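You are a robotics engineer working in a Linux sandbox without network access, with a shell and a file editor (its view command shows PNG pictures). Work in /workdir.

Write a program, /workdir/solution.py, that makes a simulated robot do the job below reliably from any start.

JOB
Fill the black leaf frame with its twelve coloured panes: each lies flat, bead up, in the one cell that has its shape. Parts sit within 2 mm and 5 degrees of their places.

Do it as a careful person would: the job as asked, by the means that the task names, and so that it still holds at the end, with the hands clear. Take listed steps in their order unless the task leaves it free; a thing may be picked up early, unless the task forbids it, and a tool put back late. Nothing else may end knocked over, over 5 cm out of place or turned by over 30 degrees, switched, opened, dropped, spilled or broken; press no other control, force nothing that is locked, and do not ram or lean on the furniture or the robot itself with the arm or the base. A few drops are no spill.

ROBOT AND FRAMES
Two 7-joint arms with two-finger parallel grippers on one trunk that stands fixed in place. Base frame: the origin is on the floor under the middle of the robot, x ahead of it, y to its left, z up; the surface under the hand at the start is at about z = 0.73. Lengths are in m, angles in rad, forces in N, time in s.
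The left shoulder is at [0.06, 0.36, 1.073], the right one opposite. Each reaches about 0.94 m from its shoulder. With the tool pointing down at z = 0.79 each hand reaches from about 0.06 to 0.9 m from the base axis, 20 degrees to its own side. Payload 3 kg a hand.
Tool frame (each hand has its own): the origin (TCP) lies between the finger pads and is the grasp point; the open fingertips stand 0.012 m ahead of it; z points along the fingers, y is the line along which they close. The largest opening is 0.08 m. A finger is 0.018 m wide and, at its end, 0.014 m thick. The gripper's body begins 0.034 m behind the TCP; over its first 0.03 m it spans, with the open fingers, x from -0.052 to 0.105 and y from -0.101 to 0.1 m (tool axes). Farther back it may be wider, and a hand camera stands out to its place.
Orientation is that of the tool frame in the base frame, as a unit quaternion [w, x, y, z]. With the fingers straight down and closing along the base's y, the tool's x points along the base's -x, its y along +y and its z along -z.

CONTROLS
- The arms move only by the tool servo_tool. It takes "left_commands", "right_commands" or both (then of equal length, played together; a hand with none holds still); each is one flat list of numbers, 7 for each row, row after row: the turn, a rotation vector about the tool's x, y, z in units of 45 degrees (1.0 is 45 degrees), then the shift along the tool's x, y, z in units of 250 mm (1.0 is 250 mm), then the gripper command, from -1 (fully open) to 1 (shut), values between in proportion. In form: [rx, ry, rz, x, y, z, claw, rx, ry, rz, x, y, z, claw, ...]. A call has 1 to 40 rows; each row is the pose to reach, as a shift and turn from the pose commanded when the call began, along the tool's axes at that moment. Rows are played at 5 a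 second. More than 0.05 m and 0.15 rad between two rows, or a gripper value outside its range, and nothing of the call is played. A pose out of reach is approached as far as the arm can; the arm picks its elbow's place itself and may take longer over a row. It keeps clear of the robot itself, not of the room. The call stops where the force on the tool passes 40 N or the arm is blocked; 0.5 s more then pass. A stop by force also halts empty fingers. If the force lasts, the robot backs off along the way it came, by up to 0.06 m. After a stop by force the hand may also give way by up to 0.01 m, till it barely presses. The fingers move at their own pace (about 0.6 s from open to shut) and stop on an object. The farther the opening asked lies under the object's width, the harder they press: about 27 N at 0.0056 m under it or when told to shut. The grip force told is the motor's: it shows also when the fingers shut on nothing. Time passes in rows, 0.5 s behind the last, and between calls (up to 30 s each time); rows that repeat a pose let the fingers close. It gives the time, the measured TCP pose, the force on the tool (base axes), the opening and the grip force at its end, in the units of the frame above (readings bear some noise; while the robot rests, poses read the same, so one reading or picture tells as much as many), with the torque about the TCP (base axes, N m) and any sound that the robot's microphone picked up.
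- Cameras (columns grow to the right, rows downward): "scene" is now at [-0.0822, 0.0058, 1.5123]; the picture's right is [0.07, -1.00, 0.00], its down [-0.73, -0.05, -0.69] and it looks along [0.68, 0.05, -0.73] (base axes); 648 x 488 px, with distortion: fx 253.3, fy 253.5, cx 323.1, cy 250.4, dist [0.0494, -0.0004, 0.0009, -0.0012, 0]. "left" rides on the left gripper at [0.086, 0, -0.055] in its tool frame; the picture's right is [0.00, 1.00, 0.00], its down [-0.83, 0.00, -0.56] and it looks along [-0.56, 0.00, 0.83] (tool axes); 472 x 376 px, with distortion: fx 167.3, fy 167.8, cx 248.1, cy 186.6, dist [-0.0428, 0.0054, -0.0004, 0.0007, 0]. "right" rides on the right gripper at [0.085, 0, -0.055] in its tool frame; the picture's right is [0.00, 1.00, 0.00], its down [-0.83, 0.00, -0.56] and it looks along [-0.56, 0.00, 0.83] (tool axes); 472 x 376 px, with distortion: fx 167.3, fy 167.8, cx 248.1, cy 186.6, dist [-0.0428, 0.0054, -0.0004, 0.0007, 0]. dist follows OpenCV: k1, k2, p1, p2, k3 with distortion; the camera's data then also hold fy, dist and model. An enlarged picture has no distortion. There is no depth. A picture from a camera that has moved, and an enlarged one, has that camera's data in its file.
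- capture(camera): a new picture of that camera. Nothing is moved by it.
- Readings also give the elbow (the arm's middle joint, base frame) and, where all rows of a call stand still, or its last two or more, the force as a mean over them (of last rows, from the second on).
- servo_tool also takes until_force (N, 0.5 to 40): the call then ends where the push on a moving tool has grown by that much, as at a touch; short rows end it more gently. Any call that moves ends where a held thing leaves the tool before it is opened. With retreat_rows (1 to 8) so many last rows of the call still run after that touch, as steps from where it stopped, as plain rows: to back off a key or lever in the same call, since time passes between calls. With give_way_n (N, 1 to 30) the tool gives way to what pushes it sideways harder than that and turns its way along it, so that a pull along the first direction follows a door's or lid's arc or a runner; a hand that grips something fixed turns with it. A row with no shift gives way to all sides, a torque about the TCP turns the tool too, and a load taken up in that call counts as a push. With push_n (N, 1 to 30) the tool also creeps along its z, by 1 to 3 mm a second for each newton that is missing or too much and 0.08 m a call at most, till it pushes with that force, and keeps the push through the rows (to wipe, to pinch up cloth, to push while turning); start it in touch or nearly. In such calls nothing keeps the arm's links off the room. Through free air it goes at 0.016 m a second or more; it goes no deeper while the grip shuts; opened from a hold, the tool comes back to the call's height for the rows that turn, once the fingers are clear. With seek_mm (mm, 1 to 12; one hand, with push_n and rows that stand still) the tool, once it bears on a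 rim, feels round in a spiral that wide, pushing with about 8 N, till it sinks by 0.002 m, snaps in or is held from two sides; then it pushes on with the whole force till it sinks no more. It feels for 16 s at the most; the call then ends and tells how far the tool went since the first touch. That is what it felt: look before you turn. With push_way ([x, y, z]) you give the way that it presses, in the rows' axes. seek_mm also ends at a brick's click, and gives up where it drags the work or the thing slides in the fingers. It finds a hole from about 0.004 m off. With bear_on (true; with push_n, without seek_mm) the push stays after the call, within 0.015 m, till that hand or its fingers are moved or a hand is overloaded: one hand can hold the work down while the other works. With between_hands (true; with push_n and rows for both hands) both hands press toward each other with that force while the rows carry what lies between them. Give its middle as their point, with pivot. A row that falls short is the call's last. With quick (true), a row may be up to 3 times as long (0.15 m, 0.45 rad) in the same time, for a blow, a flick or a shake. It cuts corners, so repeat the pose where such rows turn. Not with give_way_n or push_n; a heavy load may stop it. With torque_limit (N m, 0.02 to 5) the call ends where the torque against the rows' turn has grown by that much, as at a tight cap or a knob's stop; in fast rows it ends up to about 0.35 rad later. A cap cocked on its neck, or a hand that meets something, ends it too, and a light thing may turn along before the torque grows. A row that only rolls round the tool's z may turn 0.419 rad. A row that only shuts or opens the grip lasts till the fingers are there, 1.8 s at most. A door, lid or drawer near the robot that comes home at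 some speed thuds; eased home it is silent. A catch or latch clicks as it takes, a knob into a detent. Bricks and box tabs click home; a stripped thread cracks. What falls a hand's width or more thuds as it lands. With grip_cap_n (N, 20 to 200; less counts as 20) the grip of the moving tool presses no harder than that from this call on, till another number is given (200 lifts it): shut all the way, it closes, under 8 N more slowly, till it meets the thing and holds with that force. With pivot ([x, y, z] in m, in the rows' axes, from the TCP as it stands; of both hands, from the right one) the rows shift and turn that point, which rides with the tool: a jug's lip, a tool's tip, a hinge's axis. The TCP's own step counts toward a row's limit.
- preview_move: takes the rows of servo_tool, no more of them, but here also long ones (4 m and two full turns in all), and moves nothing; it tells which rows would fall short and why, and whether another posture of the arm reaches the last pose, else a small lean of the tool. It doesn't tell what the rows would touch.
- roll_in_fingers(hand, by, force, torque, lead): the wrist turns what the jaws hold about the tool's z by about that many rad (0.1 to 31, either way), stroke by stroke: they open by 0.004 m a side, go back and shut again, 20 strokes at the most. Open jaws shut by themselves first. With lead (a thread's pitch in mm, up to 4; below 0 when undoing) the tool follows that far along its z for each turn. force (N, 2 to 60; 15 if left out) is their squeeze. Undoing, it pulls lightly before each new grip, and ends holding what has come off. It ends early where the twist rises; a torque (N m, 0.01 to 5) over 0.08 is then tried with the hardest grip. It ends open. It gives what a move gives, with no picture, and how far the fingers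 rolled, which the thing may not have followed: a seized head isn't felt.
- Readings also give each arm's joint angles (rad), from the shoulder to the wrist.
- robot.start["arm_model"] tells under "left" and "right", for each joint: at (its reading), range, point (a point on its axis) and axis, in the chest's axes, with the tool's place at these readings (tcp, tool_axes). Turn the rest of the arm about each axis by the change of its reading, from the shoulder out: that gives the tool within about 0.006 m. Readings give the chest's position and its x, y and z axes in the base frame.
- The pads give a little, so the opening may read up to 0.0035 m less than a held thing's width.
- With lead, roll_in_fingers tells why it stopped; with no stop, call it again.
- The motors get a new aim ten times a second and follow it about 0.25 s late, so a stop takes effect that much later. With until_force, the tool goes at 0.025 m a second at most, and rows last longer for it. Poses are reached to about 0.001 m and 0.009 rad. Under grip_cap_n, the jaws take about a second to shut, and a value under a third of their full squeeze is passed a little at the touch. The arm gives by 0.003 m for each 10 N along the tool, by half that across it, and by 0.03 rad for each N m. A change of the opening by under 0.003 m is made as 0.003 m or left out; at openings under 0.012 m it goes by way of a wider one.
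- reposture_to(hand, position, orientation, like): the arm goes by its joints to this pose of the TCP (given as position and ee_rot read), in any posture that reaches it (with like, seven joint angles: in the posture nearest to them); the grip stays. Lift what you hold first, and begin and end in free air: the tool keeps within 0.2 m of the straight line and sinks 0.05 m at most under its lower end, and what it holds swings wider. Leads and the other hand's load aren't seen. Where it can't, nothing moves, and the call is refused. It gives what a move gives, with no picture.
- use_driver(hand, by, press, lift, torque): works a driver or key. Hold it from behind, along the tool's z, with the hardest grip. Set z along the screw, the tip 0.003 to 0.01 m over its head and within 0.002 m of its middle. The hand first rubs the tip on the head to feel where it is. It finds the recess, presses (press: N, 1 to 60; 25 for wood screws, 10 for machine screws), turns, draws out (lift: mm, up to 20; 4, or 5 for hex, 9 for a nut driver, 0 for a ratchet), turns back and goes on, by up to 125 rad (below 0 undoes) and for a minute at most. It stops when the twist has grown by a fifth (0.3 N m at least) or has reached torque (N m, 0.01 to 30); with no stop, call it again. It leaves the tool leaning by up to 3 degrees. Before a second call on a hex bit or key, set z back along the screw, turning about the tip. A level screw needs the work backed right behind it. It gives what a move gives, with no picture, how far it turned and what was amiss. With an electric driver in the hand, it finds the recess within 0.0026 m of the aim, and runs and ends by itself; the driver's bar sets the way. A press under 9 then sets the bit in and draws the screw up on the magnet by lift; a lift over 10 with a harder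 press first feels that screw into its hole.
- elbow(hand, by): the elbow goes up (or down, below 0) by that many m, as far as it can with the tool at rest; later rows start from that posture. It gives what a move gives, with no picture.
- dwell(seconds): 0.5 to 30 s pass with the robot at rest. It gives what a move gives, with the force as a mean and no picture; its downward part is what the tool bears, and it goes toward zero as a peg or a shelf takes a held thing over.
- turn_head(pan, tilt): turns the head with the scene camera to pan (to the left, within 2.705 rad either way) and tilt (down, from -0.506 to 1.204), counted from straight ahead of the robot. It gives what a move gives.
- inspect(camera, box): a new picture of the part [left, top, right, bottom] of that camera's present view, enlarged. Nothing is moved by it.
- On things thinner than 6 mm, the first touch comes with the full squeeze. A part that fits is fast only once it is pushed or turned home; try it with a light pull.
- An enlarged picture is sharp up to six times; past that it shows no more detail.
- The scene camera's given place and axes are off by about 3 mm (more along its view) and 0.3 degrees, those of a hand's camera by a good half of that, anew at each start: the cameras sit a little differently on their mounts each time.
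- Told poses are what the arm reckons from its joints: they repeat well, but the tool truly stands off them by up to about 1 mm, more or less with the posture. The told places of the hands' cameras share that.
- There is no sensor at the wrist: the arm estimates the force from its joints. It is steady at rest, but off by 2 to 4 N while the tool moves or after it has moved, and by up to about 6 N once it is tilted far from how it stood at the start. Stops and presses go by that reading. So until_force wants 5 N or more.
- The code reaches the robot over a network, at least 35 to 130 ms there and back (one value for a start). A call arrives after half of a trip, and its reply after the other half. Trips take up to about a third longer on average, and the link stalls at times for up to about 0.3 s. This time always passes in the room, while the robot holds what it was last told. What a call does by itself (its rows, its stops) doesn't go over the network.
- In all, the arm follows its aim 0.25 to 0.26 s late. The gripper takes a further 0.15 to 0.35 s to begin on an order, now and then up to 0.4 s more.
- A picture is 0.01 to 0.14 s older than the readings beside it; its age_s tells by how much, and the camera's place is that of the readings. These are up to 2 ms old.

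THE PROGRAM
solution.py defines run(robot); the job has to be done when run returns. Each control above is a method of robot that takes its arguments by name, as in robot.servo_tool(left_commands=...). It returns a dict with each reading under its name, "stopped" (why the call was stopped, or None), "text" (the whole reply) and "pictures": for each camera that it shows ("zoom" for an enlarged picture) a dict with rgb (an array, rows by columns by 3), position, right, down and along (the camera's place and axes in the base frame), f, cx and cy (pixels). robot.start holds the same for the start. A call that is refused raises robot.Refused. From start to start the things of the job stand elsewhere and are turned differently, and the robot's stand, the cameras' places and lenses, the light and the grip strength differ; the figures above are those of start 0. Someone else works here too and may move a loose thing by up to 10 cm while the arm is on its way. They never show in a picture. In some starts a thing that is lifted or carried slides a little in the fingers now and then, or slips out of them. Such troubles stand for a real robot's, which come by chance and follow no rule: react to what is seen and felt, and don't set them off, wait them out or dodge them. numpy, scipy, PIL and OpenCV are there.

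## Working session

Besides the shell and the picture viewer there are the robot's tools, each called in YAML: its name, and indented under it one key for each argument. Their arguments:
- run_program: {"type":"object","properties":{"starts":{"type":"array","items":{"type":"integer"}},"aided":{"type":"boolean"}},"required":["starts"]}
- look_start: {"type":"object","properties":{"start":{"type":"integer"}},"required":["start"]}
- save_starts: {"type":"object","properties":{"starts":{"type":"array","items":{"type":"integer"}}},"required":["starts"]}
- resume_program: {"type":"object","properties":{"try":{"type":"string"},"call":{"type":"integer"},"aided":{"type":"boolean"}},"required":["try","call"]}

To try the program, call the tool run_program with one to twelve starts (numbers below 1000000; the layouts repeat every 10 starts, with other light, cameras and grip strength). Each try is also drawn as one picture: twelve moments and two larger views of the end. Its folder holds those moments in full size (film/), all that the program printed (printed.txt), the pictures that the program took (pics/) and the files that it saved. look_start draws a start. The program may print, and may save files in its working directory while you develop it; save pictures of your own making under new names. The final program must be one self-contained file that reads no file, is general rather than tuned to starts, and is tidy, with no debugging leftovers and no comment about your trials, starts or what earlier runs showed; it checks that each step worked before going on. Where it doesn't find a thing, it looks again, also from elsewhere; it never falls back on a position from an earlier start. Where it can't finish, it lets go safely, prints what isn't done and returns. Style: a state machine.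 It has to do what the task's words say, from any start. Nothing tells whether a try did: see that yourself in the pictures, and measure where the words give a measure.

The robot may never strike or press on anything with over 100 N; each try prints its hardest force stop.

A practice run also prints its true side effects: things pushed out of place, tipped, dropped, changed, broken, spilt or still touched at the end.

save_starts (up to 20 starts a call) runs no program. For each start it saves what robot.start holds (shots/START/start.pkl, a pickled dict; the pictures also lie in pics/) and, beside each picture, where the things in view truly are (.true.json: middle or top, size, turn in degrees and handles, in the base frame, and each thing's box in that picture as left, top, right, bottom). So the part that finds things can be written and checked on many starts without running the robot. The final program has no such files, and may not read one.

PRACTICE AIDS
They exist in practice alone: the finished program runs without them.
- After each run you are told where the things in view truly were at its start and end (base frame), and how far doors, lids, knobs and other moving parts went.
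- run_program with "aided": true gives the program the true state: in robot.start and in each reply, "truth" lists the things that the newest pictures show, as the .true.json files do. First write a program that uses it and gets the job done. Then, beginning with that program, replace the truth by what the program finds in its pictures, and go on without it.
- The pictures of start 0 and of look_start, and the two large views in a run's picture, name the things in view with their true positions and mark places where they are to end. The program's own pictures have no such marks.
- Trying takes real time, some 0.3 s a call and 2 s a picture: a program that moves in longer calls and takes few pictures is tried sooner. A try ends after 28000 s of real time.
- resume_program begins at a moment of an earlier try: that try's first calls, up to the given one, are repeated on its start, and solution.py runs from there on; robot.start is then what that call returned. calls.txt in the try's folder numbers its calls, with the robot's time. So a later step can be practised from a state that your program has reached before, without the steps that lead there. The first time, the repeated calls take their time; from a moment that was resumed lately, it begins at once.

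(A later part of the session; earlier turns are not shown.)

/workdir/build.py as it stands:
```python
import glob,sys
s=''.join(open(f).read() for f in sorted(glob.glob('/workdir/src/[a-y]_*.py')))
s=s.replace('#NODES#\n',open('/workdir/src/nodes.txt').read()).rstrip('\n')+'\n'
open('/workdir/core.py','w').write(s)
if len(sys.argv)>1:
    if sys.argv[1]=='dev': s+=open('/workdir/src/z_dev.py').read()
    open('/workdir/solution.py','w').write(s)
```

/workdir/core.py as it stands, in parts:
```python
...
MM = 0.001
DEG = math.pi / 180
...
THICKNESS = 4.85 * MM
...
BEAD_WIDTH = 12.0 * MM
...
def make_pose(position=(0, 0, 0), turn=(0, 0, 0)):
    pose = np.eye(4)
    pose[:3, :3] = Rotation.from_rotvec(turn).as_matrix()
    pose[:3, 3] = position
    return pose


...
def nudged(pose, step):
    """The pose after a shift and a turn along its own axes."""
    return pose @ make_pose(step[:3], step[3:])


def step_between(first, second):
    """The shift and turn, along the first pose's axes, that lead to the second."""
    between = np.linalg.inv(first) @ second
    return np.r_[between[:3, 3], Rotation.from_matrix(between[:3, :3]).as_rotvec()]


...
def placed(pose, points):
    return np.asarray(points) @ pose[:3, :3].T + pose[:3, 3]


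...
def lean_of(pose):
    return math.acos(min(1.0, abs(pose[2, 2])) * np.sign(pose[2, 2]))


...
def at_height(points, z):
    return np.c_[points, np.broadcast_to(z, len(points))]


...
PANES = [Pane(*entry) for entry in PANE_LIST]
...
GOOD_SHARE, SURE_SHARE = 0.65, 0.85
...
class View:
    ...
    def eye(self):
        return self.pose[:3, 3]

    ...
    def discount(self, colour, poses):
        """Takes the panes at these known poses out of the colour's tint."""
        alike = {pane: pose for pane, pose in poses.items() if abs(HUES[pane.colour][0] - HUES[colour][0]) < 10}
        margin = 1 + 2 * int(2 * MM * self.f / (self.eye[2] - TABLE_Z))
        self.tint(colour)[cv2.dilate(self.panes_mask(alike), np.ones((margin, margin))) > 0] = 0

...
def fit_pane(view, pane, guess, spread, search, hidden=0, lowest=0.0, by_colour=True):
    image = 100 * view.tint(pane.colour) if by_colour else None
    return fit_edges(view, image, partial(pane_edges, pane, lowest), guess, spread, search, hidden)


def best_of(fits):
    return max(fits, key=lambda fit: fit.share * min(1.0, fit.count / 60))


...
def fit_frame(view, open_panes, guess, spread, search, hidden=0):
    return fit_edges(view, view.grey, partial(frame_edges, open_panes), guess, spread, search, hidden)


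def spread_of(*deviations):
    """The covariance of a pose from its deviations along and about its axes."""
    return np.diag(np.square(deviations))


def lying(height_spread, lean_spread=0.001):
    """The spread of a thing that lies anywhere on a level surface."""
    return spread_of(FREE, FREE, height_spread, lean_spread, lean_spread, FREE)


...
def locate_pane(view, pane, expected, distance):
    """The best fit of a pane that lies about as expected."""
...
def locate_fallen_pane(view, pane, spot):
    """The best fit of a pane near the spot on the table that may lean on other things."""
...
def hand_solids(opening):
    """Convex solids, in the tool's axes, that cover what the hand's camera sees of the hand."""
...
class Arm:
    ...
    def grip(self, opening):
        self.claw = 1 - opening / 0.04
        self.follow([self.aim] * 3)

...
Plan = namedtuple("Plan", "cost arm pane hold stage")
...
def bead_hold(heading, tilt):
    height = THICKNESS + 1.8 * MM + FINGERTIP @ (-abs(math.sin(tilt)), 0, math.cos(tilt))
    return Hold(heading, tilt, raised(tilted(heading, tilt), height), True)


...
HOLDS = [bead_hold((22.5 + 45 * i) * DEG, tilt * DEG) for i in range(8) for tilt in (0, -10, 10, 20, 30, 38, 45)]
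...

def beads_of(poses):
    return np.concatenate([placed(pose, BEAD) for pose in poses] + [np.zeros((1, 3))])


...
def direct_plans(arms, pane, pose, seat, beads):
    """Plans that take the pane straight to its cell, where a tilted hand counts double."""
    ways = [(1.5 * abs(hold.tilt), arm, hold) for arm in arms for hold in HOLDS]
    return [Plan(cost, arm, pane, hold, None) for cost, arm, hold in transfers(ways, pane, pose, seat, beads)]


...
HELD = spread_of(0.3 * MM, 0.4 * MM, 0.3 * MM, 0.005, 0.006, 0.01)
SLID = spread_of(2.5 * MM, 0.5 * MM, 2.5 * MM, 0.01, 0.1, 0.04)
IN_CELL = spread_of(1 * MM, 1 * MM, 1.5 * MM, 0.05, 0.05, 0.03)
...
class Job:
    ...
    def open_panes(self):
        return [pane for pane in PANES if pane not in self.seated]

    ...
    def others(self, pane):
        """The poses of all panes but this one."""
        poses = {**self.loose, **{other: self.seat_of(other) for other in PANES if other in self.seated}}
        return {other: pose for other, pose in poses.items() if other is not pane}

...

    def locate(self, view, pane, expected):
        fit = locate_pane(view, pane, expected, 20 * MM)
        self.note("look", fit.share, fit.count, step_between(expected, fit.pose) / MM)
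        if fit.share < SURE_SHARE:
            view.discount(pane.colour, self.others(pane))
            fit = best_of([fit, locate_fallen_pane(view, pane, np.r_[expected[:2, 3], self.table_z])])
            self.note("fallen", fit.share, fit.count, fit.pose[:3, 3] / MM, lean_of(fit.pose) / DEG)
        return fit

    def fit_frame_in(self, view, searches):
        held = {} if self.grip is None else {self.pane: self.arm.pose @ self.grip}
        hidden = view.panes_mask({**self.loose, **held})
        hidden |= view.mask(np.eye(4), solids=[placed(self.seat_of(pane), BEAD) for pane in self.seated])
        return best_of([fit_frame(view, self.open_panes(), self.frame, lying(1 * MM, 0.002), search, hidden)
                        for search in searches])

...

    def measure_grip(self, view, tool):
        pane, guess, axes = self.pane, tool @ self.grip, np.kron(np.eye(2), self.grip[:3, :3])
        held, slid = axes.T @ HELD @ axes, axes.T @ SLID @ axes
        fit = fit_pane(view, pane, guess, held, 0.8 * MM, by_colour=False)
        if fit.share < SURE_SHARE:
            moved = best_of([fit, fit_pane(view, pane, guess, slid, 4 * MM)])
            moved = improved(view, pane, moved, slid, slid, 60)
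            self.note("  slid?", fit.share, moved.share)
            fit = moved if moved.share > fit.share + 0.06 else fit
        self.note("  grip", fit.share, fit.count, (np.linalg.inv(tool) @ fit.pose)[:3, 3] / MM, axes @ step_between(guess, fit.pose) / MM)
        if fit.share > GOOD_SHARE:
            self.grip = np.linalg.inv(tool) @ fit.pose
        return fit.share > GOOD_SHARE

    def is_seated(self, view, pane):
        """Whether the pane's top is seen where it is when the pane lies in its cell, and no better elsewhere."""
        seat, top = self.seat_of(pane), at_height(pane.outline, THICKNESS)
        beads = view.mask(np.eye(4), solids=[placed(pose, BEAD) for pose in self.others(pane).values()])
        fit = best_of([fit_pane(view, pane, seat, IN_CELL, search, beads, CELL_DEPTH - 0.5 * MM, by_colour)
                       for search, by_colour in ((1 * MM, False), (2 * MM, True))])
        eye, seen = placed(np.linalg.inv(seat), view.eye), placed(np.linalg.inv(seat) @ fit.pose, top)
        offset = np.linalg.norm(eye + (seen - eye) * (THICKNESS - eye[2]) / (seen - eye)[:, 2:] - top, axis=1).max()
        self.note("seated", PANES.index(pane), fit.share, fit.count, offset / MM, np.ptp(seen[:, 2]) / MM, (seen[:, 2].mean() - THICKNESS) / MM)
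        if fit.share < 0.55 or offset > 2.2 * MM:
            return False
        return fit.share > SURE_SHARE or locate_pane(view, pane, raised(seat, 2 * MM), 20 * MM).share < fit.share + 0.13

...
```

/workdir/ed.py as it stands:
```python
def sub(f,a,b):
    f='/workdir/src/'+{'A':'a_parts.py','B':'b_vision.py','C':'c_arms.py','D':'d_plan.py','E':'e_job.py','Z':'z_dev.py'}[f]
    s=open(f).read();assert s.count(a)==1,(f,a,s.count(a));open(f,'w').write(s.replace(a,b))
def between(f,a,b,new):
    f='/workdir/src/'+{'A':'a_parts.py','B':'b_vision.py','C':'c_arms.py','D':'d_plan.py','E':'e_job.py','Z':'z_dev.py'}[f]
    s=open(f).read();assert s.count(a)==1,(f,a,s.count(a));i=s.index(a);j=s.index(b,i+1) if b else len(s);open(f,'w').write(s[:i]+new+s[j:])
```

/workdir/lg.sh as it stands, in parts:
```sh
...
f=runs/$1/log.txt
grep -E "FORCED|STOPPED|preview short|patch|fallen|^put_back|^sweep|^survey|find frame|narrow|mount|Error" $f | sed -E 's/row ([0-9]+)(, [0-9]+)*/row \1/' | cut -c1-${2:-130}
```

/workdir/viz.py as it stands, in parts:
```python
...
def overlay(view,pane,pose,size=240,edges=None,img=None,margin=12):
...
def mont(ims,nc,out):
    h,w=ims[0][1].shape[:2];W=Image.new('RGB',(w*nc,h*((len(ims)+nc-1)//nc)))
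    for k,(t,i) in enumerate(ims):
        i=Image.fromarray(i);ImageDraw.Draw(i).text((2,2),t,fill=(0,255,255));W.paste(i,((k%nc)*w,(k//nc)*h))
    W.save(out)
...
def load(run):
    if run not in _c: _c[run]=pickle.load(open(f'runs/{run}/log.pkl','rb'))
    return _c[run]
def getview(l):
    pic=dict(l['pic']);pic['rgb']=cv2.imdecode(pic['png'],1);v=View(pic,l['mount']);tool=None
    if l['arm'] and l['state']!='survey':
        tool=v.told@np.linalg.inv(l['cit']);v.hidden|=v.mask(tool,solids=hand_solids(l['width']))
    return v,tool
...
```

View /workdir/m.png

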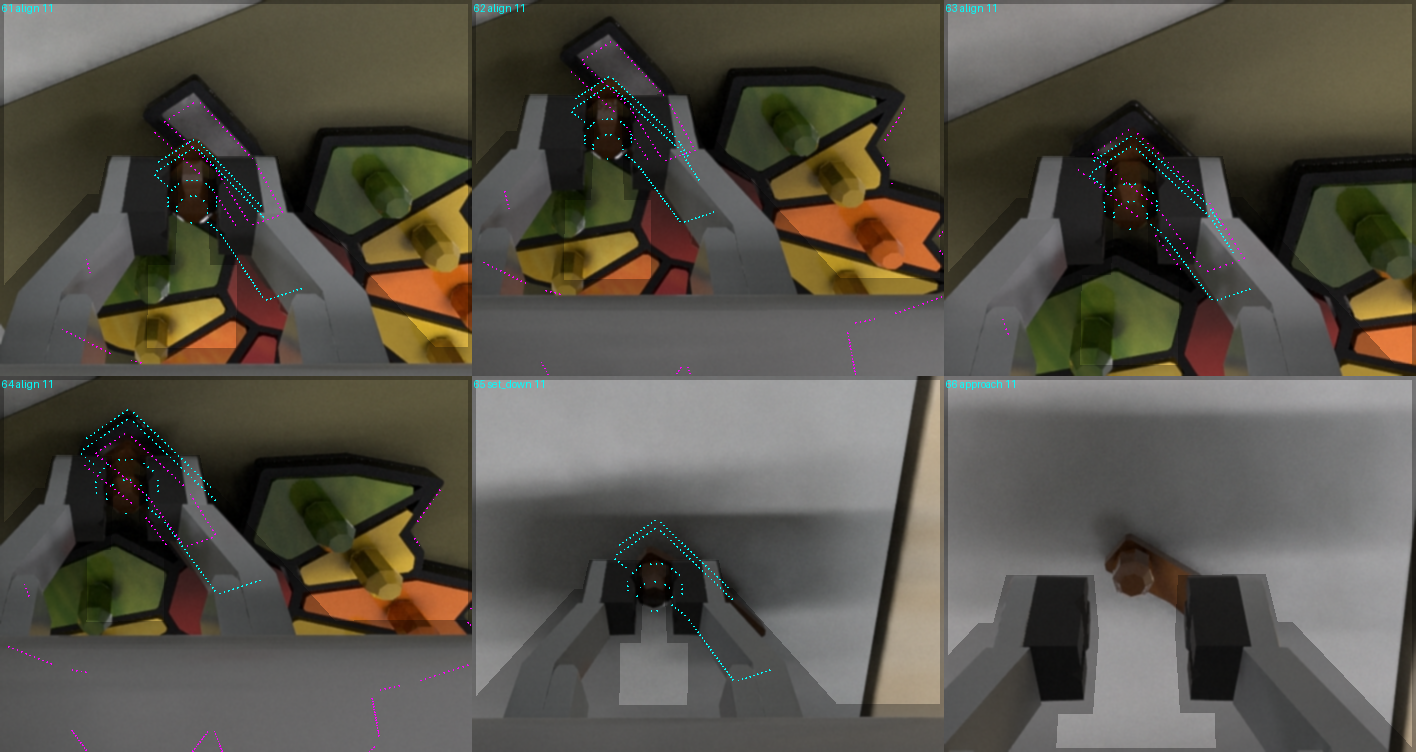

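```bash
cd /workdir && cat > t20.py <<'EOF'
import re,glob,numpy as np,collections
rows=[]
for f in sorted(glob.glob('runs/01[0-9]_*/log.txt')):
    cur=None;first=False;slid=None
    for line in open(f):
        m=re.match(r'approach.*pane (\d+) (\w+) h (-?\d+) tilt (-?\d+)',line)
        if m: cur=(int(m[1]),m[2],int(m[3]),int(m[4]));first=True
        m=re.match(r'\s+pic (\d+)',line)
        if m: pic=int(m[1])
        m=re.match(r'\s+grip ([\d.]+) (\d+) \[(.*?)\] \[(.*?)\]',line)
        if m:
            st=np.array(m[4].split(),float)
            rows.append((f[5:-8],pic,cur,float(m[1]),int(m[2]),first,st));first=False
print(len(rows))
for r in rows:
    st=r[6]
    if np.abs(st[:3]).max()>1.5 or np.abs(st[3:]).max()>35 or r[4]<110: print(*r[:6],np.round(st,1))
import pickle;pickle.dump(rows,open('grips.pkl','wb'))
EOF
python t20.py
```

```text
925
010_start21 60 (11, 'right', 112, 10) 0.75 96 False [-0.1  0.   0.1  2.6 -1.8 -1.5]
010_start21 61 (11, 'right', 112, 10) 0.77 99 False [-0.1 -0.1  0.   1.5  0.4 -2.9]
010_start21 62 (11, 'right', 112, 10) 0.79 100 False [ 0.1 -0.1 -0.   2.2  0.7 -0.9]
010_start27 30 (2, 'right', 292, 0) 0.84 330 False [ 0.1 -0.   1.6 -2.4  4.2 54.5]
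010_start27 67 (3, 'left', 112, 0) 0.85 312 False [  0.4  -0.5   2.2 -12.5  14.6  48.9]
010_start34 42 (8, 'left', 112, 0) 0.89 146 True [-0.8 -0.3  2.3  1.9 52.3  9.3]
010_start34 62 (3, 'left', 68, 20) 0.95 95 True [ 0.2 -0.3  0.6  2.9  6.1  6.4]
011_start18 32 (3, 'left', 112, 0) 0.83 301 True [ 0.4 -0.2  1.   2.9  3.6 37.4]
011_start18 74 (4, 'right', 158, 0) 0.85 365 True [  0.8   0.2   3.   10.4   5.1 -44.4]
011_start18 80 (11, 'right', 79, 47) 0.95 65 True [-0.8  0.1  2.1 -6.7 79.8  9.9]
011_start37 38 (6, 'right', 202, 0) 0.8 233 False [ 0.  -0.   3.1 -0.6 -3.3 56.7]
011_start42 35 (8, 'left', 112, 0) 0.78 143 True [ -0.2   0.4   2.1 -12.4  26.7  45. ]
011_start42 43 (5, 'left', 22, 0) 0.88 387 True [ 0.2  0.2  4.1 -2.9  2.2 56.1]
012_start28 24 (10, 'left', 68, 0) 0.94 183 True [  0.2   0.    5.7  -4.2  11.4 -68.8]
012_start28 69 (2, 'right', 158, 0) 0.89 353 False [  0.   -0.1   4.2   9.3   2.2 -59.3]
012_start28 126 (11, 'right', 68, 20) 0.9 54 True [-0.  -0.  -0.1  2.2 -1.4  7.7]
012_start28 128 (11, 'right', 68, 20) 0.81 47 False [ 0.1  0.1 -0.1  2.3 -1.5 -6.8]
012_start28 130 (11, 'right', 68, 20) 0.75 44 False [ 0.2  0.1 -0.1 -1.3  1.6 -8.6]
012_start28 132 (11, 'right', 68, 20) 0.8 48 False [ 0.2 -0.  -0.2 -1.4 -3.3  1.6]
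012_start47 76 (11, 'right', 68, 20) 0.87 46 True [-0.  -0.  -0.1 -3.4 10.8  3.1]
012_start47 78 (11, 'right', 68, 20) 0.91 48 False [-0.   0.1 -0.1 -6.7 -3.8 -4.6]
012_start47 80 (11, 'right', 68, 20) 0.68 80 False [ 12.6   0.5  -0.5 -15.5  62.4  -5.9]
012_start47 82 (11, 'right', 68, 20) 0.9 49 False [-12.7  -0.5   0.7   6.8 -53.3  18.3]
012_start47 84 (11, 'right', 68, 20) 0.79 46 False [ 0.6 -0.   0.2  0.8 23.2 -1.7]
012_start47 86 (11, 'right', 68, 20) 0.76 44 False [ 0.1  0.   0.   3.8  8.6 -8.3]
012_start47 88 (11, 'right', 68, 20) 0.83 48 False [ -0.4  -0.    0.2   4.   -8.3 -17.5]
012_start47 90 (11, 'right', 68, 20) 0.76 45 False [ -0.    0.1   0.1   0.1  -4.7 -15.2]
012_start47 92 (11, 'right', 68, 20) 0.81 46 False [-0.1  0.   0.1  1.2  1.3  0.1]
012_start47 94 (11, 'right', 68, 20) 0.67 39 False [-0.1 -0.   0.1  0.6  2.2 -3.3]
012_start47 96 (11, 'right', 68, 20) 0.84 49 False [-0.1  0.   0.   1.  -2.5 -4.5]
012_start65 64 (5, 'left', 158, 0) 0.92 439 False [  0.8   1.   -0.5 -37.1  23.5  -2.3]
012_start65 73 (5, 'left', 338, 0) 0.86 407 False [  0.6   0.   -0.8   1.6 -29.4 -40.2]
012_start76 101 (7, 'left', 158, 20) 0.97 102 True [ 0.1 -0.1 -0.   0.9  4.4  2. ]
012_start89 38 (8, 'right', 248, 0) 0.9 146 True [-1.  -0.3  1.9  7.3 23.1  7.3]
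013_start47 9 (9, 'right', 68, 0) 0.86 185 True [ -0.    0.2   2.6  -5.8   4.9 -59.8]
013_start47 23 (8, 'right', 248, 0) 0.88 141 True [-0.3 -0.2  1.7 10.3 48.4 10.4]
013_start47 102 (11, 'right', 68, 20) 0.89 52 True [ 0.3 -0.   0.2  1.1 -3.   4.4]
013_start47 104 (11, 'right', 68, 20) 0.75 44 False [ 0.   0.1 -0.2  0.9 -3.3 -1.8]
013_start47 106 (11, 'right', 68, 20) 0.68 40 False [ 0.1 -0.  -0.1  1.  -2.6  4.6]
013_start47 108 (11, 'right', 68, 20) 0.77 43 False [ 0.1  0.  -0.1 -1.2 -0.  -3. ]
013_start47 110 (11, 'right', 68, 20) 0.78 44 False [ 0.2  0.  -0.1  1.8  1.3 -4.5]
013_start53 153 (7, 'left', 112, 0) 0.94 242 False [ 0.8 -0.3 -0.1 12.7 51.2 26.2]
013_start53 155 (7, 'left', 112, 0) 0.91 234 False [ 0.9 -0.1 -0.2  7.8 60.2 19.3]
013_start53 157 (7, 'left', 112, 0) 0.94 237 False [ 1.1 -0.1 -0.3  4.7 72.6 20. ]
013_start53 191 (7, 'left', 248, 0) 0.94 276 False [  0.2   0.2  -0.6 -10.7  82.8 134.4]
013_start53 203 (7, 'left', 112, 0) 0.96 250 False [ 0.7 -0.3 -0.1 20.5 51.4 15.6]
013_start53 207 (7, 'left', 112, 0) 0.94 241 False [ 0.8 -0.1 -0.2  7.5 57.  12.5]
013_start65 62 (5, 'left', 158, 0) 0.9 430 False [  0.2   0.    2.8   3.4   2.4 -42.5]
013_start65 72 (4, 'right', 158, -10) 0.92 437 True [  0.2  -0.2   2.    0.2  -6.8 -34.8]
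013_start89 41 (6, 'left', 338, 0) 0.88 90 True [ -0.1   0.1  -0.4  -4.6   9.  -11.5]
013_start89 42 (6, 'left', 338, 0) 0.9 91 False [ 0.2  0.1 -0.2 -2.2  3.4 -0.3]
014_start101 69 (11, 'right', 112, 10) 0.87 114 True [ 0.3 -0.1  0.7  5.4 50.1 36.9]
014_start101 71 (11, 'right', 112, 10) 0.8 107 False [-0.1  0.1  0.1 -4.7 -2.4 -2.9]
014_start101 73 (11, 'right', 112, 10) 0.76 99 False [-0.  -0.1  0.  -0.1 -0.5 -0.6]
014_start102 27 (8, 'right', 292, 0) 0.89 168 True [  0.1   0.1   3.2 -10.    6.9  64.6]
014_start103 35 (8, 'left', 112, 0) 0.85 141 True [-0.7 -0.3  2.  14.2 58.5 16.3]
014_start104 20 (6, 'left', 248, 0) 0.89 338 True [  0.2  -0.1   7.6  -4.9   1.8 -72.3]
014_start104 60 (3, 'left', 68, 20) 0.95 90 True [ 0.1  0.1  0.3 -2.3  1.  -2.3]
014_start105 68 (3, 'left', 22, 20) 0.96 247 True [ -1.3   0.    1.6 -18.1 -10.6  56.2]
014_start106 73 (11, 'right', 68, 30) 0.82 49 True [ 0.4 -0.   0.3 -6.5 -2.  10. ]
014_start106 75 (11, 'right', 68, 30) 0.74 43 False [ 0.2  0.  -0.1 -5.6  0.6 -0.3]
014_start106 77 (11, 'right', 68, 30) 0.62 37 False [ 0.2 -0.1 -0.1  2.9  1.4 -2.3]
014_start106 78 (11, 'right', 68, 30) 0.86 52 False [-0.2 -0.   0.1 -0.5  1.8 -5.1]
014_start106 80 (11, 'right', 68, 20) 0.87 55 True [ 0.5 -0.1  0.4  0.7 -2.5  2.4]
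014_start106 82 (11, 'right', 68, 20) 0.74 49 False [ 0.2  0.  -0.1 -2.8  1.  -3.4]
014_start107 88 (11, 'right', 68, 30) 0.84 58 True [ -0.5   0.3  -0.1  -2.4 -11.8   7.6]
014_start107 90 (11, 'right', 68, 30) 0.86 61 False [-0.1  0.   0.  -1.8 -2.5 -1.2]
014_start108 61 (11, 'right', 68, 20) 0.79 48 True [  0.7   0.2   0.5   8.4  62.5 -34.7]
014_start108 63 (11, 'right', 68, 20) 0.81 83 False [ 29.8   0.5 -18.9  -5.2 -13.2  -5.8]
014_start108 65 (11, 'right', 68, 20) 0.25 51 False [ 1.760e+01 -2.000e-01  4.300e+00 -1.560e+01  2.303e+02  5.720e+01]
014_start109 27 (8, 'right', 292, 0) 0.83 169 True [ -0.2  -0.1   4.3 -14.1   5.8  53.8]
```

```bash
cd /workdir && for s in 101 106 107 109; do echo == $s; grep -nE -B1 -A1 "STOPPED|preview short|patch|^put_back|^review|^survey call [1-9]|^drag|^recover" runs/014_start$s/log.txt | grep -vE "^--|pic " | sed -E 's/ cpu [0-9.]+//; s/row ([0-9]+)(, [0-9]+)*/row \1/' | cut -c1-125; done
```

```text
== 101
346-   look 0.98 358 [4.16 2.26 -0.55 2.41 -9.64 -46.74]
347:drag call 240 t 370.20
348-   drag [6.10 0.30 2.80] [2.22 -0.05 -0.47 1.66 6.97 -0.64]
354-choose call 246 t 380.80 J [0.13 1.24 0.23 0.96 -0.36 0.64 -2.90]
355:review call 246 t 380.80
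380-choose call 260 t 393.90 J [0.71 0.93 -0.30 1.34 0.30 0.91 0.34]
381:survey call 260 t 393.90
423-choose call 297 t 467.30 J [0.89 1.33 -0.76 0.88 0.81 1.17 0.67]
424:review call 297 t 467.30
== 106
365-     grip 0.62 37 [-9.85 -0.06 18.40] [0.16 -0.08 -0.14 2.89 1.44 -2.33]
366:put_back call 265 t 422.80
367-carry call 265 t 422.80 J [0.26 0.98 0.30 1.41 0.15 1.13 0.77]
400-choose call 291 t 463.10 J [0.26 0.84 0.31 1.58 0.05 0.96 0.86]
401:review call 291 t 463.10
== 107
149-carry call 103 t 165.20 J [-0.23 0.94 0.57 1.71 -0.72 0.72 -1.15]
150:   STOPPED call 105 stopped in row 6 (right hand): the held thing left the tool; the commanded pose is now the measured o
151:recover call 105 t 168.30
152-choose call 107 t 171.00 J [-0.11 0.83 0.55 1.65 -0.55 0.82 -0.70]
155:   patch [0.70 -0.14 0.74]
156-choose call 109 t 172.00 J [-0.12 0.79 0.56 1.66 -0.53 0.86 -0.71]
340-   look 0.94 180 [1.36 6.99 -1.37 7.83 9.99 44.83]
341:drag call 246 t 388.50
342-   drag [2.90 -0.60 3.30] [1.15 0.83 -0.80 -1.36 6.64 6.44]
348-choose call 252 t 400.50 J [0.06 1.25 0.19 0.98 -0.69 0.50 -2.35]
349:review call 252 t 400.50
374-choose call 266 t 413.40 J [0.55 0.94 -0.05 1.28 0.06 0.93 0.49]
375:survey call 266 t 413.40
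412-choose call 297 t 498.30 J [0.95 1.04 -0.67 1.38 0.96 1.44 0.41]
413:review call 297 t 498.30
== 109
274-carry call 196 t 370.00 J [0.07 1.22 0.09 0.99 -0.24 0.78 0.71]
275:   STOPPED call 198 stopped in row 16 (right hand): the held thing left the tool; the commanded pose is now the measured 
276:recover call 198 t 374.90
277-choose call 200 t 377.40 J [-0.14 0.80 0.51 1.75 -0.48 0.56 -0.26]
374-choose call 279 t 514.70 J [0.64 1.20 -0.21 0.91 0.23 1.05 0.84]
375:review call 279 t 514.70
```

```bash
cd /workdir && for s in "101 342,356 379,400" "107 337,350 373,392"; do set -- $s; echo == $1; sed -n "$2p;$3p" runs/014_start$1/log.txt | sed -E 's/ cpu [0-9.]+//' | cut -c1-135; done
```

```text
== 101
   seated 11 0.71 157 0.50 0.55 0.27
choose call 233 t 350.60 J [0.76 0.79 -0.20 1.66 0.24 0.85 0.01]
approach call 237 t 359.70 pane 3 left h 15 tilt 40 cost 2.74 [0.87 0.15]
   pic 77
   look 0.98 358 [4.16 2.26 -0.55 2.41 -9.64 -46.74]
drag call 240 t 370.20
   drag [6.10 0.30 2.80] [2.22 -0.05 -0.47 1.66 6.97 -0.64]
choose call 243 t 377.00 J [0.15 1.10 0.07 1.41 -0.47 -0.06 -2.80]
approach call 244 t 377.00 pane 3 left h 22 tilt 20 cost 1.91 [0.82 0.19]
   pic 78
   look 0.84 310 [-1.20 -0.83 0.26 -0.83 1.92 25.17]
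   fallen 0.86 207 [867.99 148.01 729.85] 11.86
choose call 246 t 380.80 J [0.13 1.24 0.23 0.96 -0.36 0.64 -2.90]
review call 246 t 380.80
   pic 79
   seated 11 0.92 235 0.83 1.05 0.14
choose call 260 t 393.90 J [0.71 0.93 -0.30 1.34 0.30 0.91 0.34]
survey call 260 t 393.90
   pic 91
   pic 92
choose call 264 t 413.70
approach call 265 t 413.70 pane 6 left h 248 tilt 0 cost 0.03 
   pic 93
   seated 6 0.80 364 1.64 0.28 -0.65
choose call 268 t 426.50 J [0.52 1.02 -0.14 1.25 0.15 0.89 -3.19]
approach call 269 t 426.50 pane 3 left h 22 tilt 20 cost 1.91 [0.82 0.19]
   pic 94
   look 0.86 318 [3.10 0.72 -1.83 3.06 -5.99 -21.61]
grasp call 272 t 432.10
carry call 274 t 436.10 J [0.36 1.31 -0.17 0.90 0.18 0.59 -3.08]
set_down call 276 t 440.00 J [0.61 1.08 -0.48 1.36 0.33 0.52 -2.60]
   pic 95
     grip 0.97 261 [-6.77 0.14 19.88] [0.40 0.14 0.76 -2.53 4.81 -0.14]
choose call 280 t 444.90 J [0.59 1.08 -0.46 1.35 0.31 0.53 -2.59]
approach call 281 t 444.90 pane 3 left h 112 tilt 0 cost 0.09 
   pic 96
   look 0.96 461 [0.15 -0.46 -1.66 2.20 -14.86 -12.06]
== 107
choose call 239 t 368.30 J [0.59 1.18 -0.12 0.92 0.12 1.05 1.65]
approach call 243 t 378.00 pane 11 right h 90 tilt 40 cost 2.64 [0.90 -0.22]
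   pic 70
   look 0.94 180 [1.36 6.99 -1.37 7.83 9.99 44.83]
drag call 246 t 388.50
   drag [2.90 -0.60 3.30] [1.15 0.83 -0.80 -1.36 6.64 6.44]
choose call 249 t 395.70 J [-0.05 1.16 0.19 1.29 -0.77 0.03 -2.62]
approach call 250 t 395.70 pane 11 right h 68 tilt 30 cost 1.91 
   pic 71
   look 0.78 117 [0.84 0.09 -2.03 -17.68 -6.68 -11.32]
   fallen 0.88 86 [896.81 -218.75 725.74] 1.69
choose call 252 t 400.50 J [0.06 1.25 0.19 0.98 -0.69 0.50 -2.35]
review call 252 t 400.50
   pic 72
   seated 10 0.83 196 0.80 0.18 0.02
choose call 266 t 413.40 J [0.55 0.94 -0.05 1.28 0.06 0.93 0.49]
survey call 266 t 413.40
   pic 84
   pic 85
choose call 270 t 432.10
approach call 271 t 432.10 pane 6 left h 248 tilt 0 cost 0.03 
   pic 86
   seated 6 0.78 356 1.28 0.27 0.55
choose call 274 t 445.60 J [0.34 1.02 0.11 1.24 -0.12 0.89 -3.06]
approach call 278 t 458.40 pane 11 right h 68 tilt 30 cost 1.91 
   pic 87
   look 0.80 160 [1.76 3.52 -2.17 -7.23 14.43 29.61]
   fallen 0.80 160 [898.23 -218.88 728.59] 0.92
grasp call 281 t 468.10
carry call 283 t 480.80 J [0.30 1.32 -0.21 0.95 -0.10 0.40 -2.57]
align call 286 t 489.80
   pic 88
     slid? 0.84 0.84
     grip 0.84 58 [-11.10 0.30 19.16] [-0.49 0.30 -0.08 -2.44 -11.79 7.63]
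```

```bash
cd /workdir && cat > t21.py <<'EOF'
from core import *
from scipy.spatial import Delaunay
import pickle,collections
CAM=make_pose((0.086,0,-0.055),(0,-34*DEG,0))
def rays(p):
    s=placed(np.linalg.inv(CAM),p);return s[:,:2]/s[:,2:]
SH=[Delaunay(rays(s)) for s in hand_solids(BEAD_WIDTH)]
def seen(p,h):
    pts=rays(placed(np.linalg.inv(h.pose),at_height(p.rim[0],THICKNESS)))
    v=~np.any([s.find_simplex(pts)>=0 for s in SH],0)
    return v.mean(), v.sum()*0.6
for t in (0,20,38):
    print('tilt',t)
    for k,p in enumerate(PANES):
        print(k,' '.join('%.2f/%3d'%seen(p,bead_hold((22.5+45*i)*DEG,t*DEG)) for i in range(8)))
rows=pickle.load(open('grips.pkl','rb'));d=collections.defaultdict(list)
for r in rows:
    k,a,h,t=r[2]
    if abs((h-22.5)%45)<1 or abs((h-22.5)%45)>44: d[k,h,t].append(r[4])
o=sorted((round(seen(PANES[k],bead_hold(h*DEG,t*DEG))[0],2),k,h,t,int(np.median(v))) for (k,h,t),v in d.items())
print(o[:24])
EOF
python t21.py
```

```text
tilt 0
0 0.53/ 77 0.55/ 79 0.64/ 92 0.55/ 79 0.53/ 76 0.64/ 92 0.66/ 96 0.46/ 67
1 0.48/ 58 0.63/ 75 0.52/ 61 0.54/ 64 0.55/ 66 0.55/ 65 0.50/ 60 0.60/ 72
2 0.50/ 91 0.57/105 0.70/128 0.65/119 0.60/109 0.50/ 91 0.74/135 0.69/125
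3 0.57/101 0.51/ 91 0.71/127 0.68/121 0.53/ 94 0.58/103 0.65/116 0.62/111
4 0.75/169 0.49/109 0.58/130 0.73/165 0.73/165 0.62/141 0.53/118 0.79/178
5 0.73/163 0.60/134 0.52/117 0.76/170 0.77/172 0.50/111 0.62/139 0.72/160
6 0.63/103 0.72/119 0.50/ 83 0.60/ 99 0.61/100 0.63/105 0.55/ 91 0.50/ 83
7 0.52/ 85 0.62/102 0.57/ 93 0.50/ 82 0.65/108 0.74/122 0.51/ 84 0.59/ 97
8 0.55/ 58 0.47/ 50 0.55/ 59 0.47/ 51 0.50/ 53 0.52/ 55 0.42/ 45 0.56/ 60
9 0.53/ 67 0.57/ 73 0.53/ 67 0.54/ 69 0.48/ 61 0.56/ 72 0.63/ 81 0.50/ 64
10 0.59/ 68 0.57/ 66 0.61/ 71 0.59/ 68 0.58/ 67 0.54/ 63 0.55/ 64 0.59/ 69
11 0.74/ 89 0.21/ 25 0.34/ 40 0.33/ 40 0.76/ 91 0.79/ 94 0.81/ 97 0.79/ 95
tilt 20
0 0.53/ 76 0.50/ 72 0.57/ 82 0.52/ 75 0.51/ 73 0.61/ 88 0.57/ 82 0.44/ 63
1 0.46/ 55 0.53/ 63 0.43/ 51 0.51/ 61 0.53/ 63 0.45/ 54 0.47/ 57 0.56/ 67
2 0.53/ 97 0.62/112 0.65/119 0.50/ 92 0.64/117 0.51/ 94 0.66/121 0.62/113
3 0.61/109 0.49/ 88 0.64/114 0.61/108 0.56/ 99 0.63/112 0.55/ 97 0.60/107
4 0.71/160 0.53/120 0.66/148 0.63/141 0.68/153 0.63/141 0.56/127 0.71/160
5 0.70/156 0.63/140 0.55/122 0.71/157 0.71/159 0.53/118 0.61/137 0.67/150
6 0.56/ 93 0.63/104 0.48/ 79 0.63/105 0.53/ 88 0.53/ 87 0.60/ 99 0.53/ 88
7 0.49/ 80 0.58/ 96 0.61/100 0.48/ 79 0.56/ 93 0.64/105 0.49/ 81 0.63/105
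8 0.51/ 55 0.42/ 45 0.54/ 58 0.44/ 46 0.46/ 49 0.51/ 54 0.37/ 40 0.52/ 55
9 0.50/ 63 0.54/ 69 0.46/ 59 0.52/ 67 0.45/ 57 0.47/ 60 0.53/ 68 0.47/ 60
10 0.52/ 60 0.50/ 58 0.51/ 58 0.53/ 61 0.52/ 60 0.45/ 52 0.47/ 54 0.53/ 61
11 0.57/ 69 0.17/ 21 0.49/ 59 0.19/ 22 0.75/ 90 0.76/ 91 0.78/ 93 0.76/ 91
tilt 38
0 0.54/ 78 0.44/ 63 0.57/ 82 0.56/ 81 0.53/ 77 0.54/ 78 0.47/ 68 0.47/ 68
1 0.42/ 50 0.39/ 46 0.38/ 45 0.50/ 60 0.53/ 63 0.28/ 33 0.43/ 51 0.55/ 65
2 0.53/ 96 0.56/103 0.49/ 90 0.45/ 82 0.53/ 96 0.48/ 88 0.56/103 0.51/ 93
3 0.61/109 0.51/ 91 0.55/ 99 0.48/ 85 0.52/ 93 0.57/102 0.43/ 77 0.50/ 88
4 0.66/149 0.55/123 0.53/119 0.59/133 0.49/111 0.54/121 0.53/120 0.62/140
5 0.59/132 0.54/120 0.54/121 0.66/148 0.61/135 0.50/112 0.51/114 0.47/104
6 0.43/ 70 0.52/ 86 0.49/ 80 0.61/101 0.50/ 82 0.41/ 67 0.55/ 90 0.50/ 83
7 0.45/ 74 0.52/ 85 0.61/100 0.53/ 87 0.47/ 77 0.45/ 75 0.49/ 81 0.65/108
8 0.50/ 54 0.34/ 36 0.34/ 36 0.35/ 37 0.40/ 43 0.35/ 37 0.29/ 31 0.50/ 53
9 0.50/ 64 0.55/ 70 0.36/ 45 0.56/ 72 0.45/ 57 0.34/ 43 0.51/ 66 0.47/ 60
10 0.54/ 62 0.52/ 60 0.52/ 60 0.54/ 62 0.57/ 66 0.54/ 62 0.52/ 60 0.56/ 64
11 0.45/ 54 0.24/ 28 0.40/ 48 0.19/ 22 0.54/ 64 0.71/ 85 0.71/ 85 0.73/ 87
[(np.float64(0.18), 11, 68, 20, 48), (np.float64(0.22), 11, 68, 30, 50), (np.float64(0.42), 8, 292, 0, 145), (np.float64(0.44), 11, 112, 10, 100), (np.float64(0.48), 1, 22, 0, 168), (np.float64(0.48), 7, 158, 20, 102), (np.float64(0.5), 3, 68, 20, 92), (np.float64(0.5), 6, 338, 0, 90), (np.float64(0.51), 7, 22, 0, 217), (np.float64(0.51), 8, 292, -10, 173), (np.float64(0.52), 1, 112, 0, 172), (np.float64(0.52), 8, 248, 0, 141), (np.float64(0.53), 4, 292, 38, 218), (np.float64(0.53), 7, 158, 38, 171), (np.float64(0.53), 9, 112, 0, 186), (np.float64(0.54), 10, 248, 0, 173), (np.float64(0.55), 0, 68,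 0, 209), (np.float64(0.55), 8, 112, 0, 156), (np.float64(0.55), 10, 292, 0, 179), (np.float64(0.56), 1, 248, 0, 203), (np.float64(0.56), 3, 22, 45, 183), (np.float64(0.56), 4, 292, 20, 166), (np.float64(0.56), 7, 112, 0, 235), (np.float64(0.56), 9, 248, 0, 219)]
```

```bash
cd /workdir && cat > e2.py <<'EOF'
from ed import *
sub('D','''    """Plans that take the pane straight to its cell, where a tilted hand counts double."""
    ways = [(1.5 * abs(hold.tilt), arm, hold) for arm in arms for hold in HOLDS]
''','''    """Plans that take the pane straight to its cell, where a tilted hand counts double."""
    ways = [(1.5 * abs(hold.tilt), arm, hold) for arm in arms for hold in HOLDS if not hides_pane(pane, hold)]
''')
sub('D','''def beads_of(poses):''','''def hides_pane(pane, hold):
    """Whether the pane's middle lies behind the fingers, as the hand's camera sees it."""
    return pane.centre @ (math.cos(hold.heading), math.sin(hold.heading), 0) > 8 * MM


def beads_of(poses):''')
between('E','    def locate(self','    def fit_frame_in','''    def locate(self, view, pane, expected):
        """The fit of the pane as it was expected to lie, unless it clearly lies otherwise."""
        fit = locate_pane(view, pane, expected, 20 * MM)
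        self.note("look", fit.share, fit.count, step_between(expected, fit.pose) / MM)
        if fit.share > SURE_SHARE:
            return fit
        view.discount(pane.colour, self.others(pane))
        fallen = locate_fallen_pane(view, pane, np.r_[expected[:2, 3], self.table_z])
        self.note("fallen", fallen.share, fallen.count, fallen.pose[:3, 3] / MM, lean_of(fallen.pose) / DEG)
        is_better = fallen.share > fit.share + 0.05 and fallen.count > fit.count
        return fallen if is_better or fit.share < GOOD_SHARE else fit

''')
sub('E','''        return best_of([fit_frame(view, self.open_panes(), self.frame, lying(1 * MM, 0.002), search, hidden)
                        for search in searches])''','''        spreads = [spread_of(search, search, 1 * MM, 0.002, 0.002, search / 0.1) for search in searches]
        return best_of([fit_frame(view, self.open_panes(), self.frame, spread, search, hidden)
                        for search, spread in zip(searches, spreads)])''')
between('E','    def measure_grip(self','    def is_seated','''    def measure_grip(self, view, tool):
        """Measures the pane in the fingers, where it may have slid down and twisted."""
        pane, guess, axes = self.pane, tool @ self.grip, np.kron(np.eye(2), self.grip[:3, :3])
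        fit = fit_pane(view, pane, guess, axes.T @ HELD @ axes, 0.8 * MM, by_colour=False)
        if fit.share < SURE_SHARE:
            starts = [nudged(guess, (0, 0, -drop * MM, 0, 0, twist)) for drop in range(0, 11, 2) for twist in (-0.06, 0, 0.06)]
            slid = best_of([fit_pane(view, pane, start, axes.T @ SLID @ axes, 2 * MM, by_colour=by_colour)
                            for start in starts for by_colour in (True, False)])
            self.note("  slid?", fit.share, slid.share)
            fit = slid if slid.share > fit.share + 0.06 else fit
        self.note("  grip", fit.share, fit.count, (np.linalg.inv(tool) @ fit.pose)[:3, 3] / MM, axes @ step_between(guess, fit.pose) / MM)
        if fit.share > GOOD_SHARE:
            self.grip = np.linalg.inv(tool) @ fit.pose
        return fit.share > GOOD_SHARE

''')
sub('E','SLID = spread_of(2.5 * MM, 0.5 * MM, 2.5 * MM, 0.01, 0.1, 0.04)','SLID = spread_of(1 * MM, 0.5 * MM, 1 * MM, 0.01, 0.06, 0.03)')
EOF
python e2.py && python build.py && cat > t22.py <<'EOF'
import sys,pickle,time
from viz import *
rows=pickle.load(open('grips.pkl','rb'))
sel=[r for r in rows if np.abs(r[6][:3]).max()>1.5 or np.abs(r[6][3:]).max()>35]
class J(Job):
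    def __init__(s): pass
    def note(s,*v): s.out.append(v)
for r in sel:
    l=load(r[0])[r[1]];v,tool=getview(l)
    j=J();j.out=[];j.plan=Plan(0,None,PANES[l['pane']],None,None);j.grip=l['grip']
    t=time.time();ok=j.measure_grip(v,tool);g=j.out[-1]
    tr=[t for t in l['truth'] or [] if t['name']=='leaf pane' and t['centre'][2]>.7465]
    pose=tool@j.grip
    print(r[0][4:],r[1],r[2][0],'old %.2f'%r[3],np.round(r[6][[0,2,4,5]],1),'new %.2f %d'%(g[1],g[2]),np.round(g[4][[0,2,4,5]],1),'lean %.0f low %.1f'%(lean_of(pose)/DEG,placed(pose,PANES[l['pane']].corners)[:,2].min()/MM),[(t['tilt'],t['foot_top_z'][0]) for t in tr][:2])
EOF
python t22.py
```

```text
start27 30 2 old 0.84 [ 0.1  1.6  4.2 54.5] new 0.83 329 [ 0.1  1.6  3.6 56.7] lean 0 low 739.2 [(0, 0.739)]
start27 67 3 old 0.85 [ 0.4  2.2 14.6 48.9] new 0.87 318 [-0.2  2.7 -3.1 72.7] lean 0 low 739.6 [(0, 0.74)]
start34 42 8 old 0.89 [-0.8  2.3 52.3  9.3] new 0.90 148 [-0.8  2.3 53.  14.3] lean 3 low 762.6 [(0, 0.765)]
start18 32 3 old 0.83 [ 0.4  1.   3.6 37.4] new 0.82 300 [ 0.4  1.   4.  35.1] lean 0 low 765.0 [(1, 0.765)]
start18 74 4 old 0.85 [  0.8   3.    5.1 -44.4] new 0.86 367 [  0.8   3.    4.6 -43.4] lean 1 low 762.8 [(0, 0.763)]
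start18 80 11 old 0.95 [-0.8  2.1 79.8  9.9] new 0.95 66 [-2.4  2.9 63.5  8.3] lean 4 low 758.2 [(4, 0.761)]
start37 38 6 old 0.80 [ 0.   3.1 -3.3 56.7] new 0.80 233 [-0.   3.2 -2.8 54.7] lean 0 low 738.8 [(0, 0.739)]
start42 35 8 old 0.78 [-0.2  2.1 26.7 45. ] new 0.79 143 [-0.2  2.1 26.9 52. ] lean 1 low 763.7 [(0, 0.764)]
start42 43 5 old 0.88 [ 0.2  4.1  2.2 56.1] new 0.88 389 [ 0.1  4.2  2.2 56. ] lean 1 low 761.0 [(0, 0.761)]
start28 24 10 old 0.94 [  0.2   5.7  11.4 -68.8] new 0.94 184 [  0.2   5.7  12.1 -68.6] lean 1 low 760.6 [(0, 0.76)]
start28 69 2 old 0.89 [  0.    4.2   2.2 -59.3] new 0.89 356 [  0.    4.2   1.9 -58.2] lean 1 low 738.7 [(8, 0.735), (0, 0.739)]
start47 80 11 old 0.68 [12.6 -0.5 62.4 -5.9] new 0.73 55 [  -2.2    4.  -101.9   26.1] lean 6 low 735.6 [(7, 0.733), (1, 0.742)]
start47 82 11 old 0.90 [-12.7   0.7 -53.3  18.3] new 0.58 80 [ 0.7  2.4 58.9 -0.9] lean 0 low 742.2 [(7, 0.733), (4, 0.738)]
start65 64 5 old 0.92 [ 0.8 -0.5 23.5 -2.3] new 0.95 452 [ 0.3 -0.3 17.6 -7.1] lean 3 low 749.4 [(4, 0.749), (7, 0.734)]
start65 73 5 old 0.86 [  0.6  -0.8 -29.4 -40.2] new 0.86 406 [  0.6  -0.8 -29.  -41.1] lean 2 low 743.3 [(2, 0.742), (12, 0.734)]
start89 38 8 old 0.90 [-1.   1.9 23.1  7.3] new 0.93 150 [-1.1  2.  25.9 16.6] lean 2 low 762.8 [(0, 0.764)]
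start47 9 9 old 0.86 [ -0.    2.6   4.9 -59.8] new 0.86 186 [ -0.1   2.6   5.8 -59. ] lean 0 low 764.0 [(0, 0.764)]
start47 23 8 old 0.88 [-0.3  1.7 48.4 10.4] new 0.88 142 [-0.3  1.8 47.9 12.6] lean 3 low 763.8 [(1, 0.765)]
start53 153 7 old 0.94 [ 0.8 -0.1 51.2 26.2] new 0.95 243 [ 0.9 -0.1 51.8 26.7] lean 3 low 741.1 [(20, 0.735), (3, 0.741)]
start53 155 7 old 0.91 [ 0.9 -0.2 60.2 19.3] new 0.92 236 [ 0.8 -0.1 56.6 16.3] lean 3 low 740.1 [(28, 0.734), (3, 0.74)]
start53 157 7 old 0.94 [ 1.1 -0.3 72.6 20. ] new 0.95 238 [ 1.  -0.3 70.5 17.9] lean 4 low 739.5 [(33, 0.734), (4, 0.74)]
start53 191 7 old 0.94 [  0.2  -0.6  82.8 134.4] new 0.94 276 [  0.2  -0.5  82.5 134.1] lean 5 low 751.7 [(0, 0.74), (5, 0.751)]
start53 203 7 old 0.96 [ 0.7 -0.1 51.4 15.6] new 0.96 250 [ 0.7 -0.1 52.2 16.5] lean 4 low 748.1 [(0, 0.74), (4, 0.748)]
start53 207 7 old 0.94 [ 0.8 -0.2 57.  12.5] new 0.95 243 [ 0.7 -0.2 53.5  9.4] lean 7 low 767.5 [(0, 0.74), (7, 0.767)]
start65 62 5 old 0.90 [  0.2   2.8   2.4 -42.5] new 0.91 432 [  0.2   2.8   3.9 -44.2] lean 0 low 739.5 [(0, 0.739)]
start65 72 4 old 0.92 [  0.2   2.   -6.8 -34.8] new 0.92 439 [  0.1   2.   -7.9 -31.2] lean 1 low 762.6 [(1, 0.763)]
start101 69 11 old 0.87 [ 0.3  0.7 50.1 36.9] new 0.87 114 [ 0.2  0.8 49.6 36.5] lean 3 low 762.6 [(3, 0.764)]
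start102 27 8 old 0.89 [ 0.1  3.2  6.9 64.6] new 0.89 174 [ 0.1  3.2  7.  64.8] lean 0 low 762.8 [(0, 0.763)]
start103 35 8 old 0.85 [-0.7  2.  58.5 16.3] new 0.86 141 [ -0.6   1.6  43.3 -15.1] lean 3 low 762.1 [(1, 0.764)]
start104 20 6 old 0.89 [  0.2   7.6   1.8 -72.3] new 0.89 338 [  0.2   7.7   1.5 -71.7] lean 0 low 757.7 [(0, 0.758)]
start105 68 3 old 0.96 [ -1.3   1.6 -10.6  56.2] new 0.96 248 [ -1.2   1.5 -10.2  55.7] lean 1 low 763.7 [(0, 0.764)]
start108 61 11 old 0.79 [  0.7   0.5  62.5 -34.7] new 0.80 53 [ -2.9   3.9 100.2  -4.9] lean 6 low 756.1 [(3, 0.763)]
start108 63 11 old 0.81 [ 29.8 -18.9 -13.2  -5.8] new 0.70 43 [ 0.2 -0.1 -3.4 -4.4] lean 0 low 742.2 [(1, 0.743)]
start108 65 11 old 0.25 [ 17.6   4.3 230.3  57.2] new 0.25 36 [-1.6  7.7 40.5  5.2] lean 0 low 765.7 [(3, 0.739)]
start109 27 8 old 0.83 [-0.2  4.3  5.8 53.8] new 0.84 169 [-0.3  4.4  6.1 53.2] lean 1 low 760.7 [(0, 0.762)]
```

```bash
cd /workdir && cat > t23.py <<'EOF'
from viz import *
ims=[]
for run,i in (('010_start34',42),('013_start47',23),('014_start103',35)):
    l=load(run)[i];v,tool=getview(l);p=PANES[l['pane']];g=tool@l['grip'];axes=np.kron(np.eye(2),l['grip'][:3,:3])
    f=fit_pane(v,p,g,axes.T@HELD@axes,0.8*MM,by_colour=False)
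    ims.append((f'{run} {f.share:.2f} {f.count}',overlay(v,p,f.pose,400)))
mont(ims,3,'m.png')
EOF
python t23.py
```

```text
(no output)
```

View /workdir/m.png

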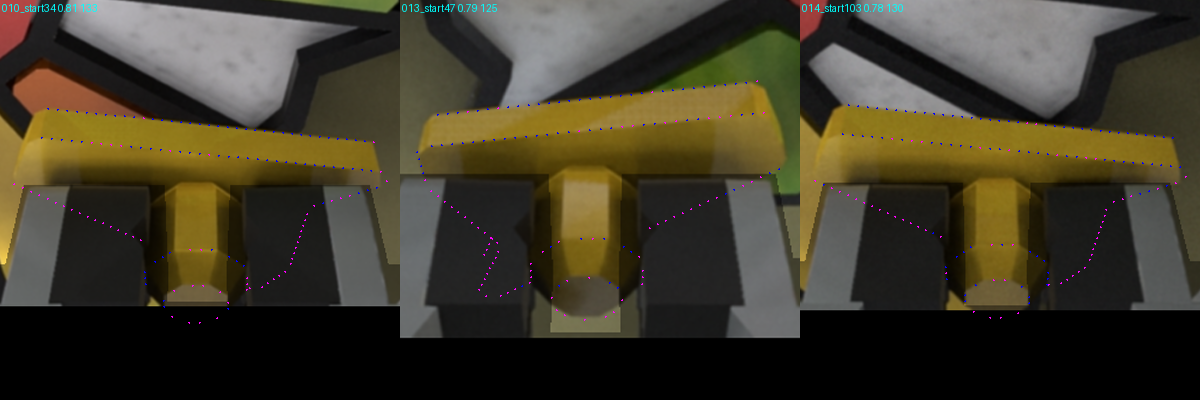

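```bash
cd /workdir && grep -h -A1 "slid?" runs/01[0-9]_*/log.txt | grep -v "^--" | paste - - | awk '$3>$2+0.04 {print $2,$3,"|",$6,$10,$11,$12,$13,$14,$15}' | sort | column -c 200; grep -h "slid?" runs/01[0-9]_*/log.txt | wc -l
```

```text
155bash: column: command not found
```

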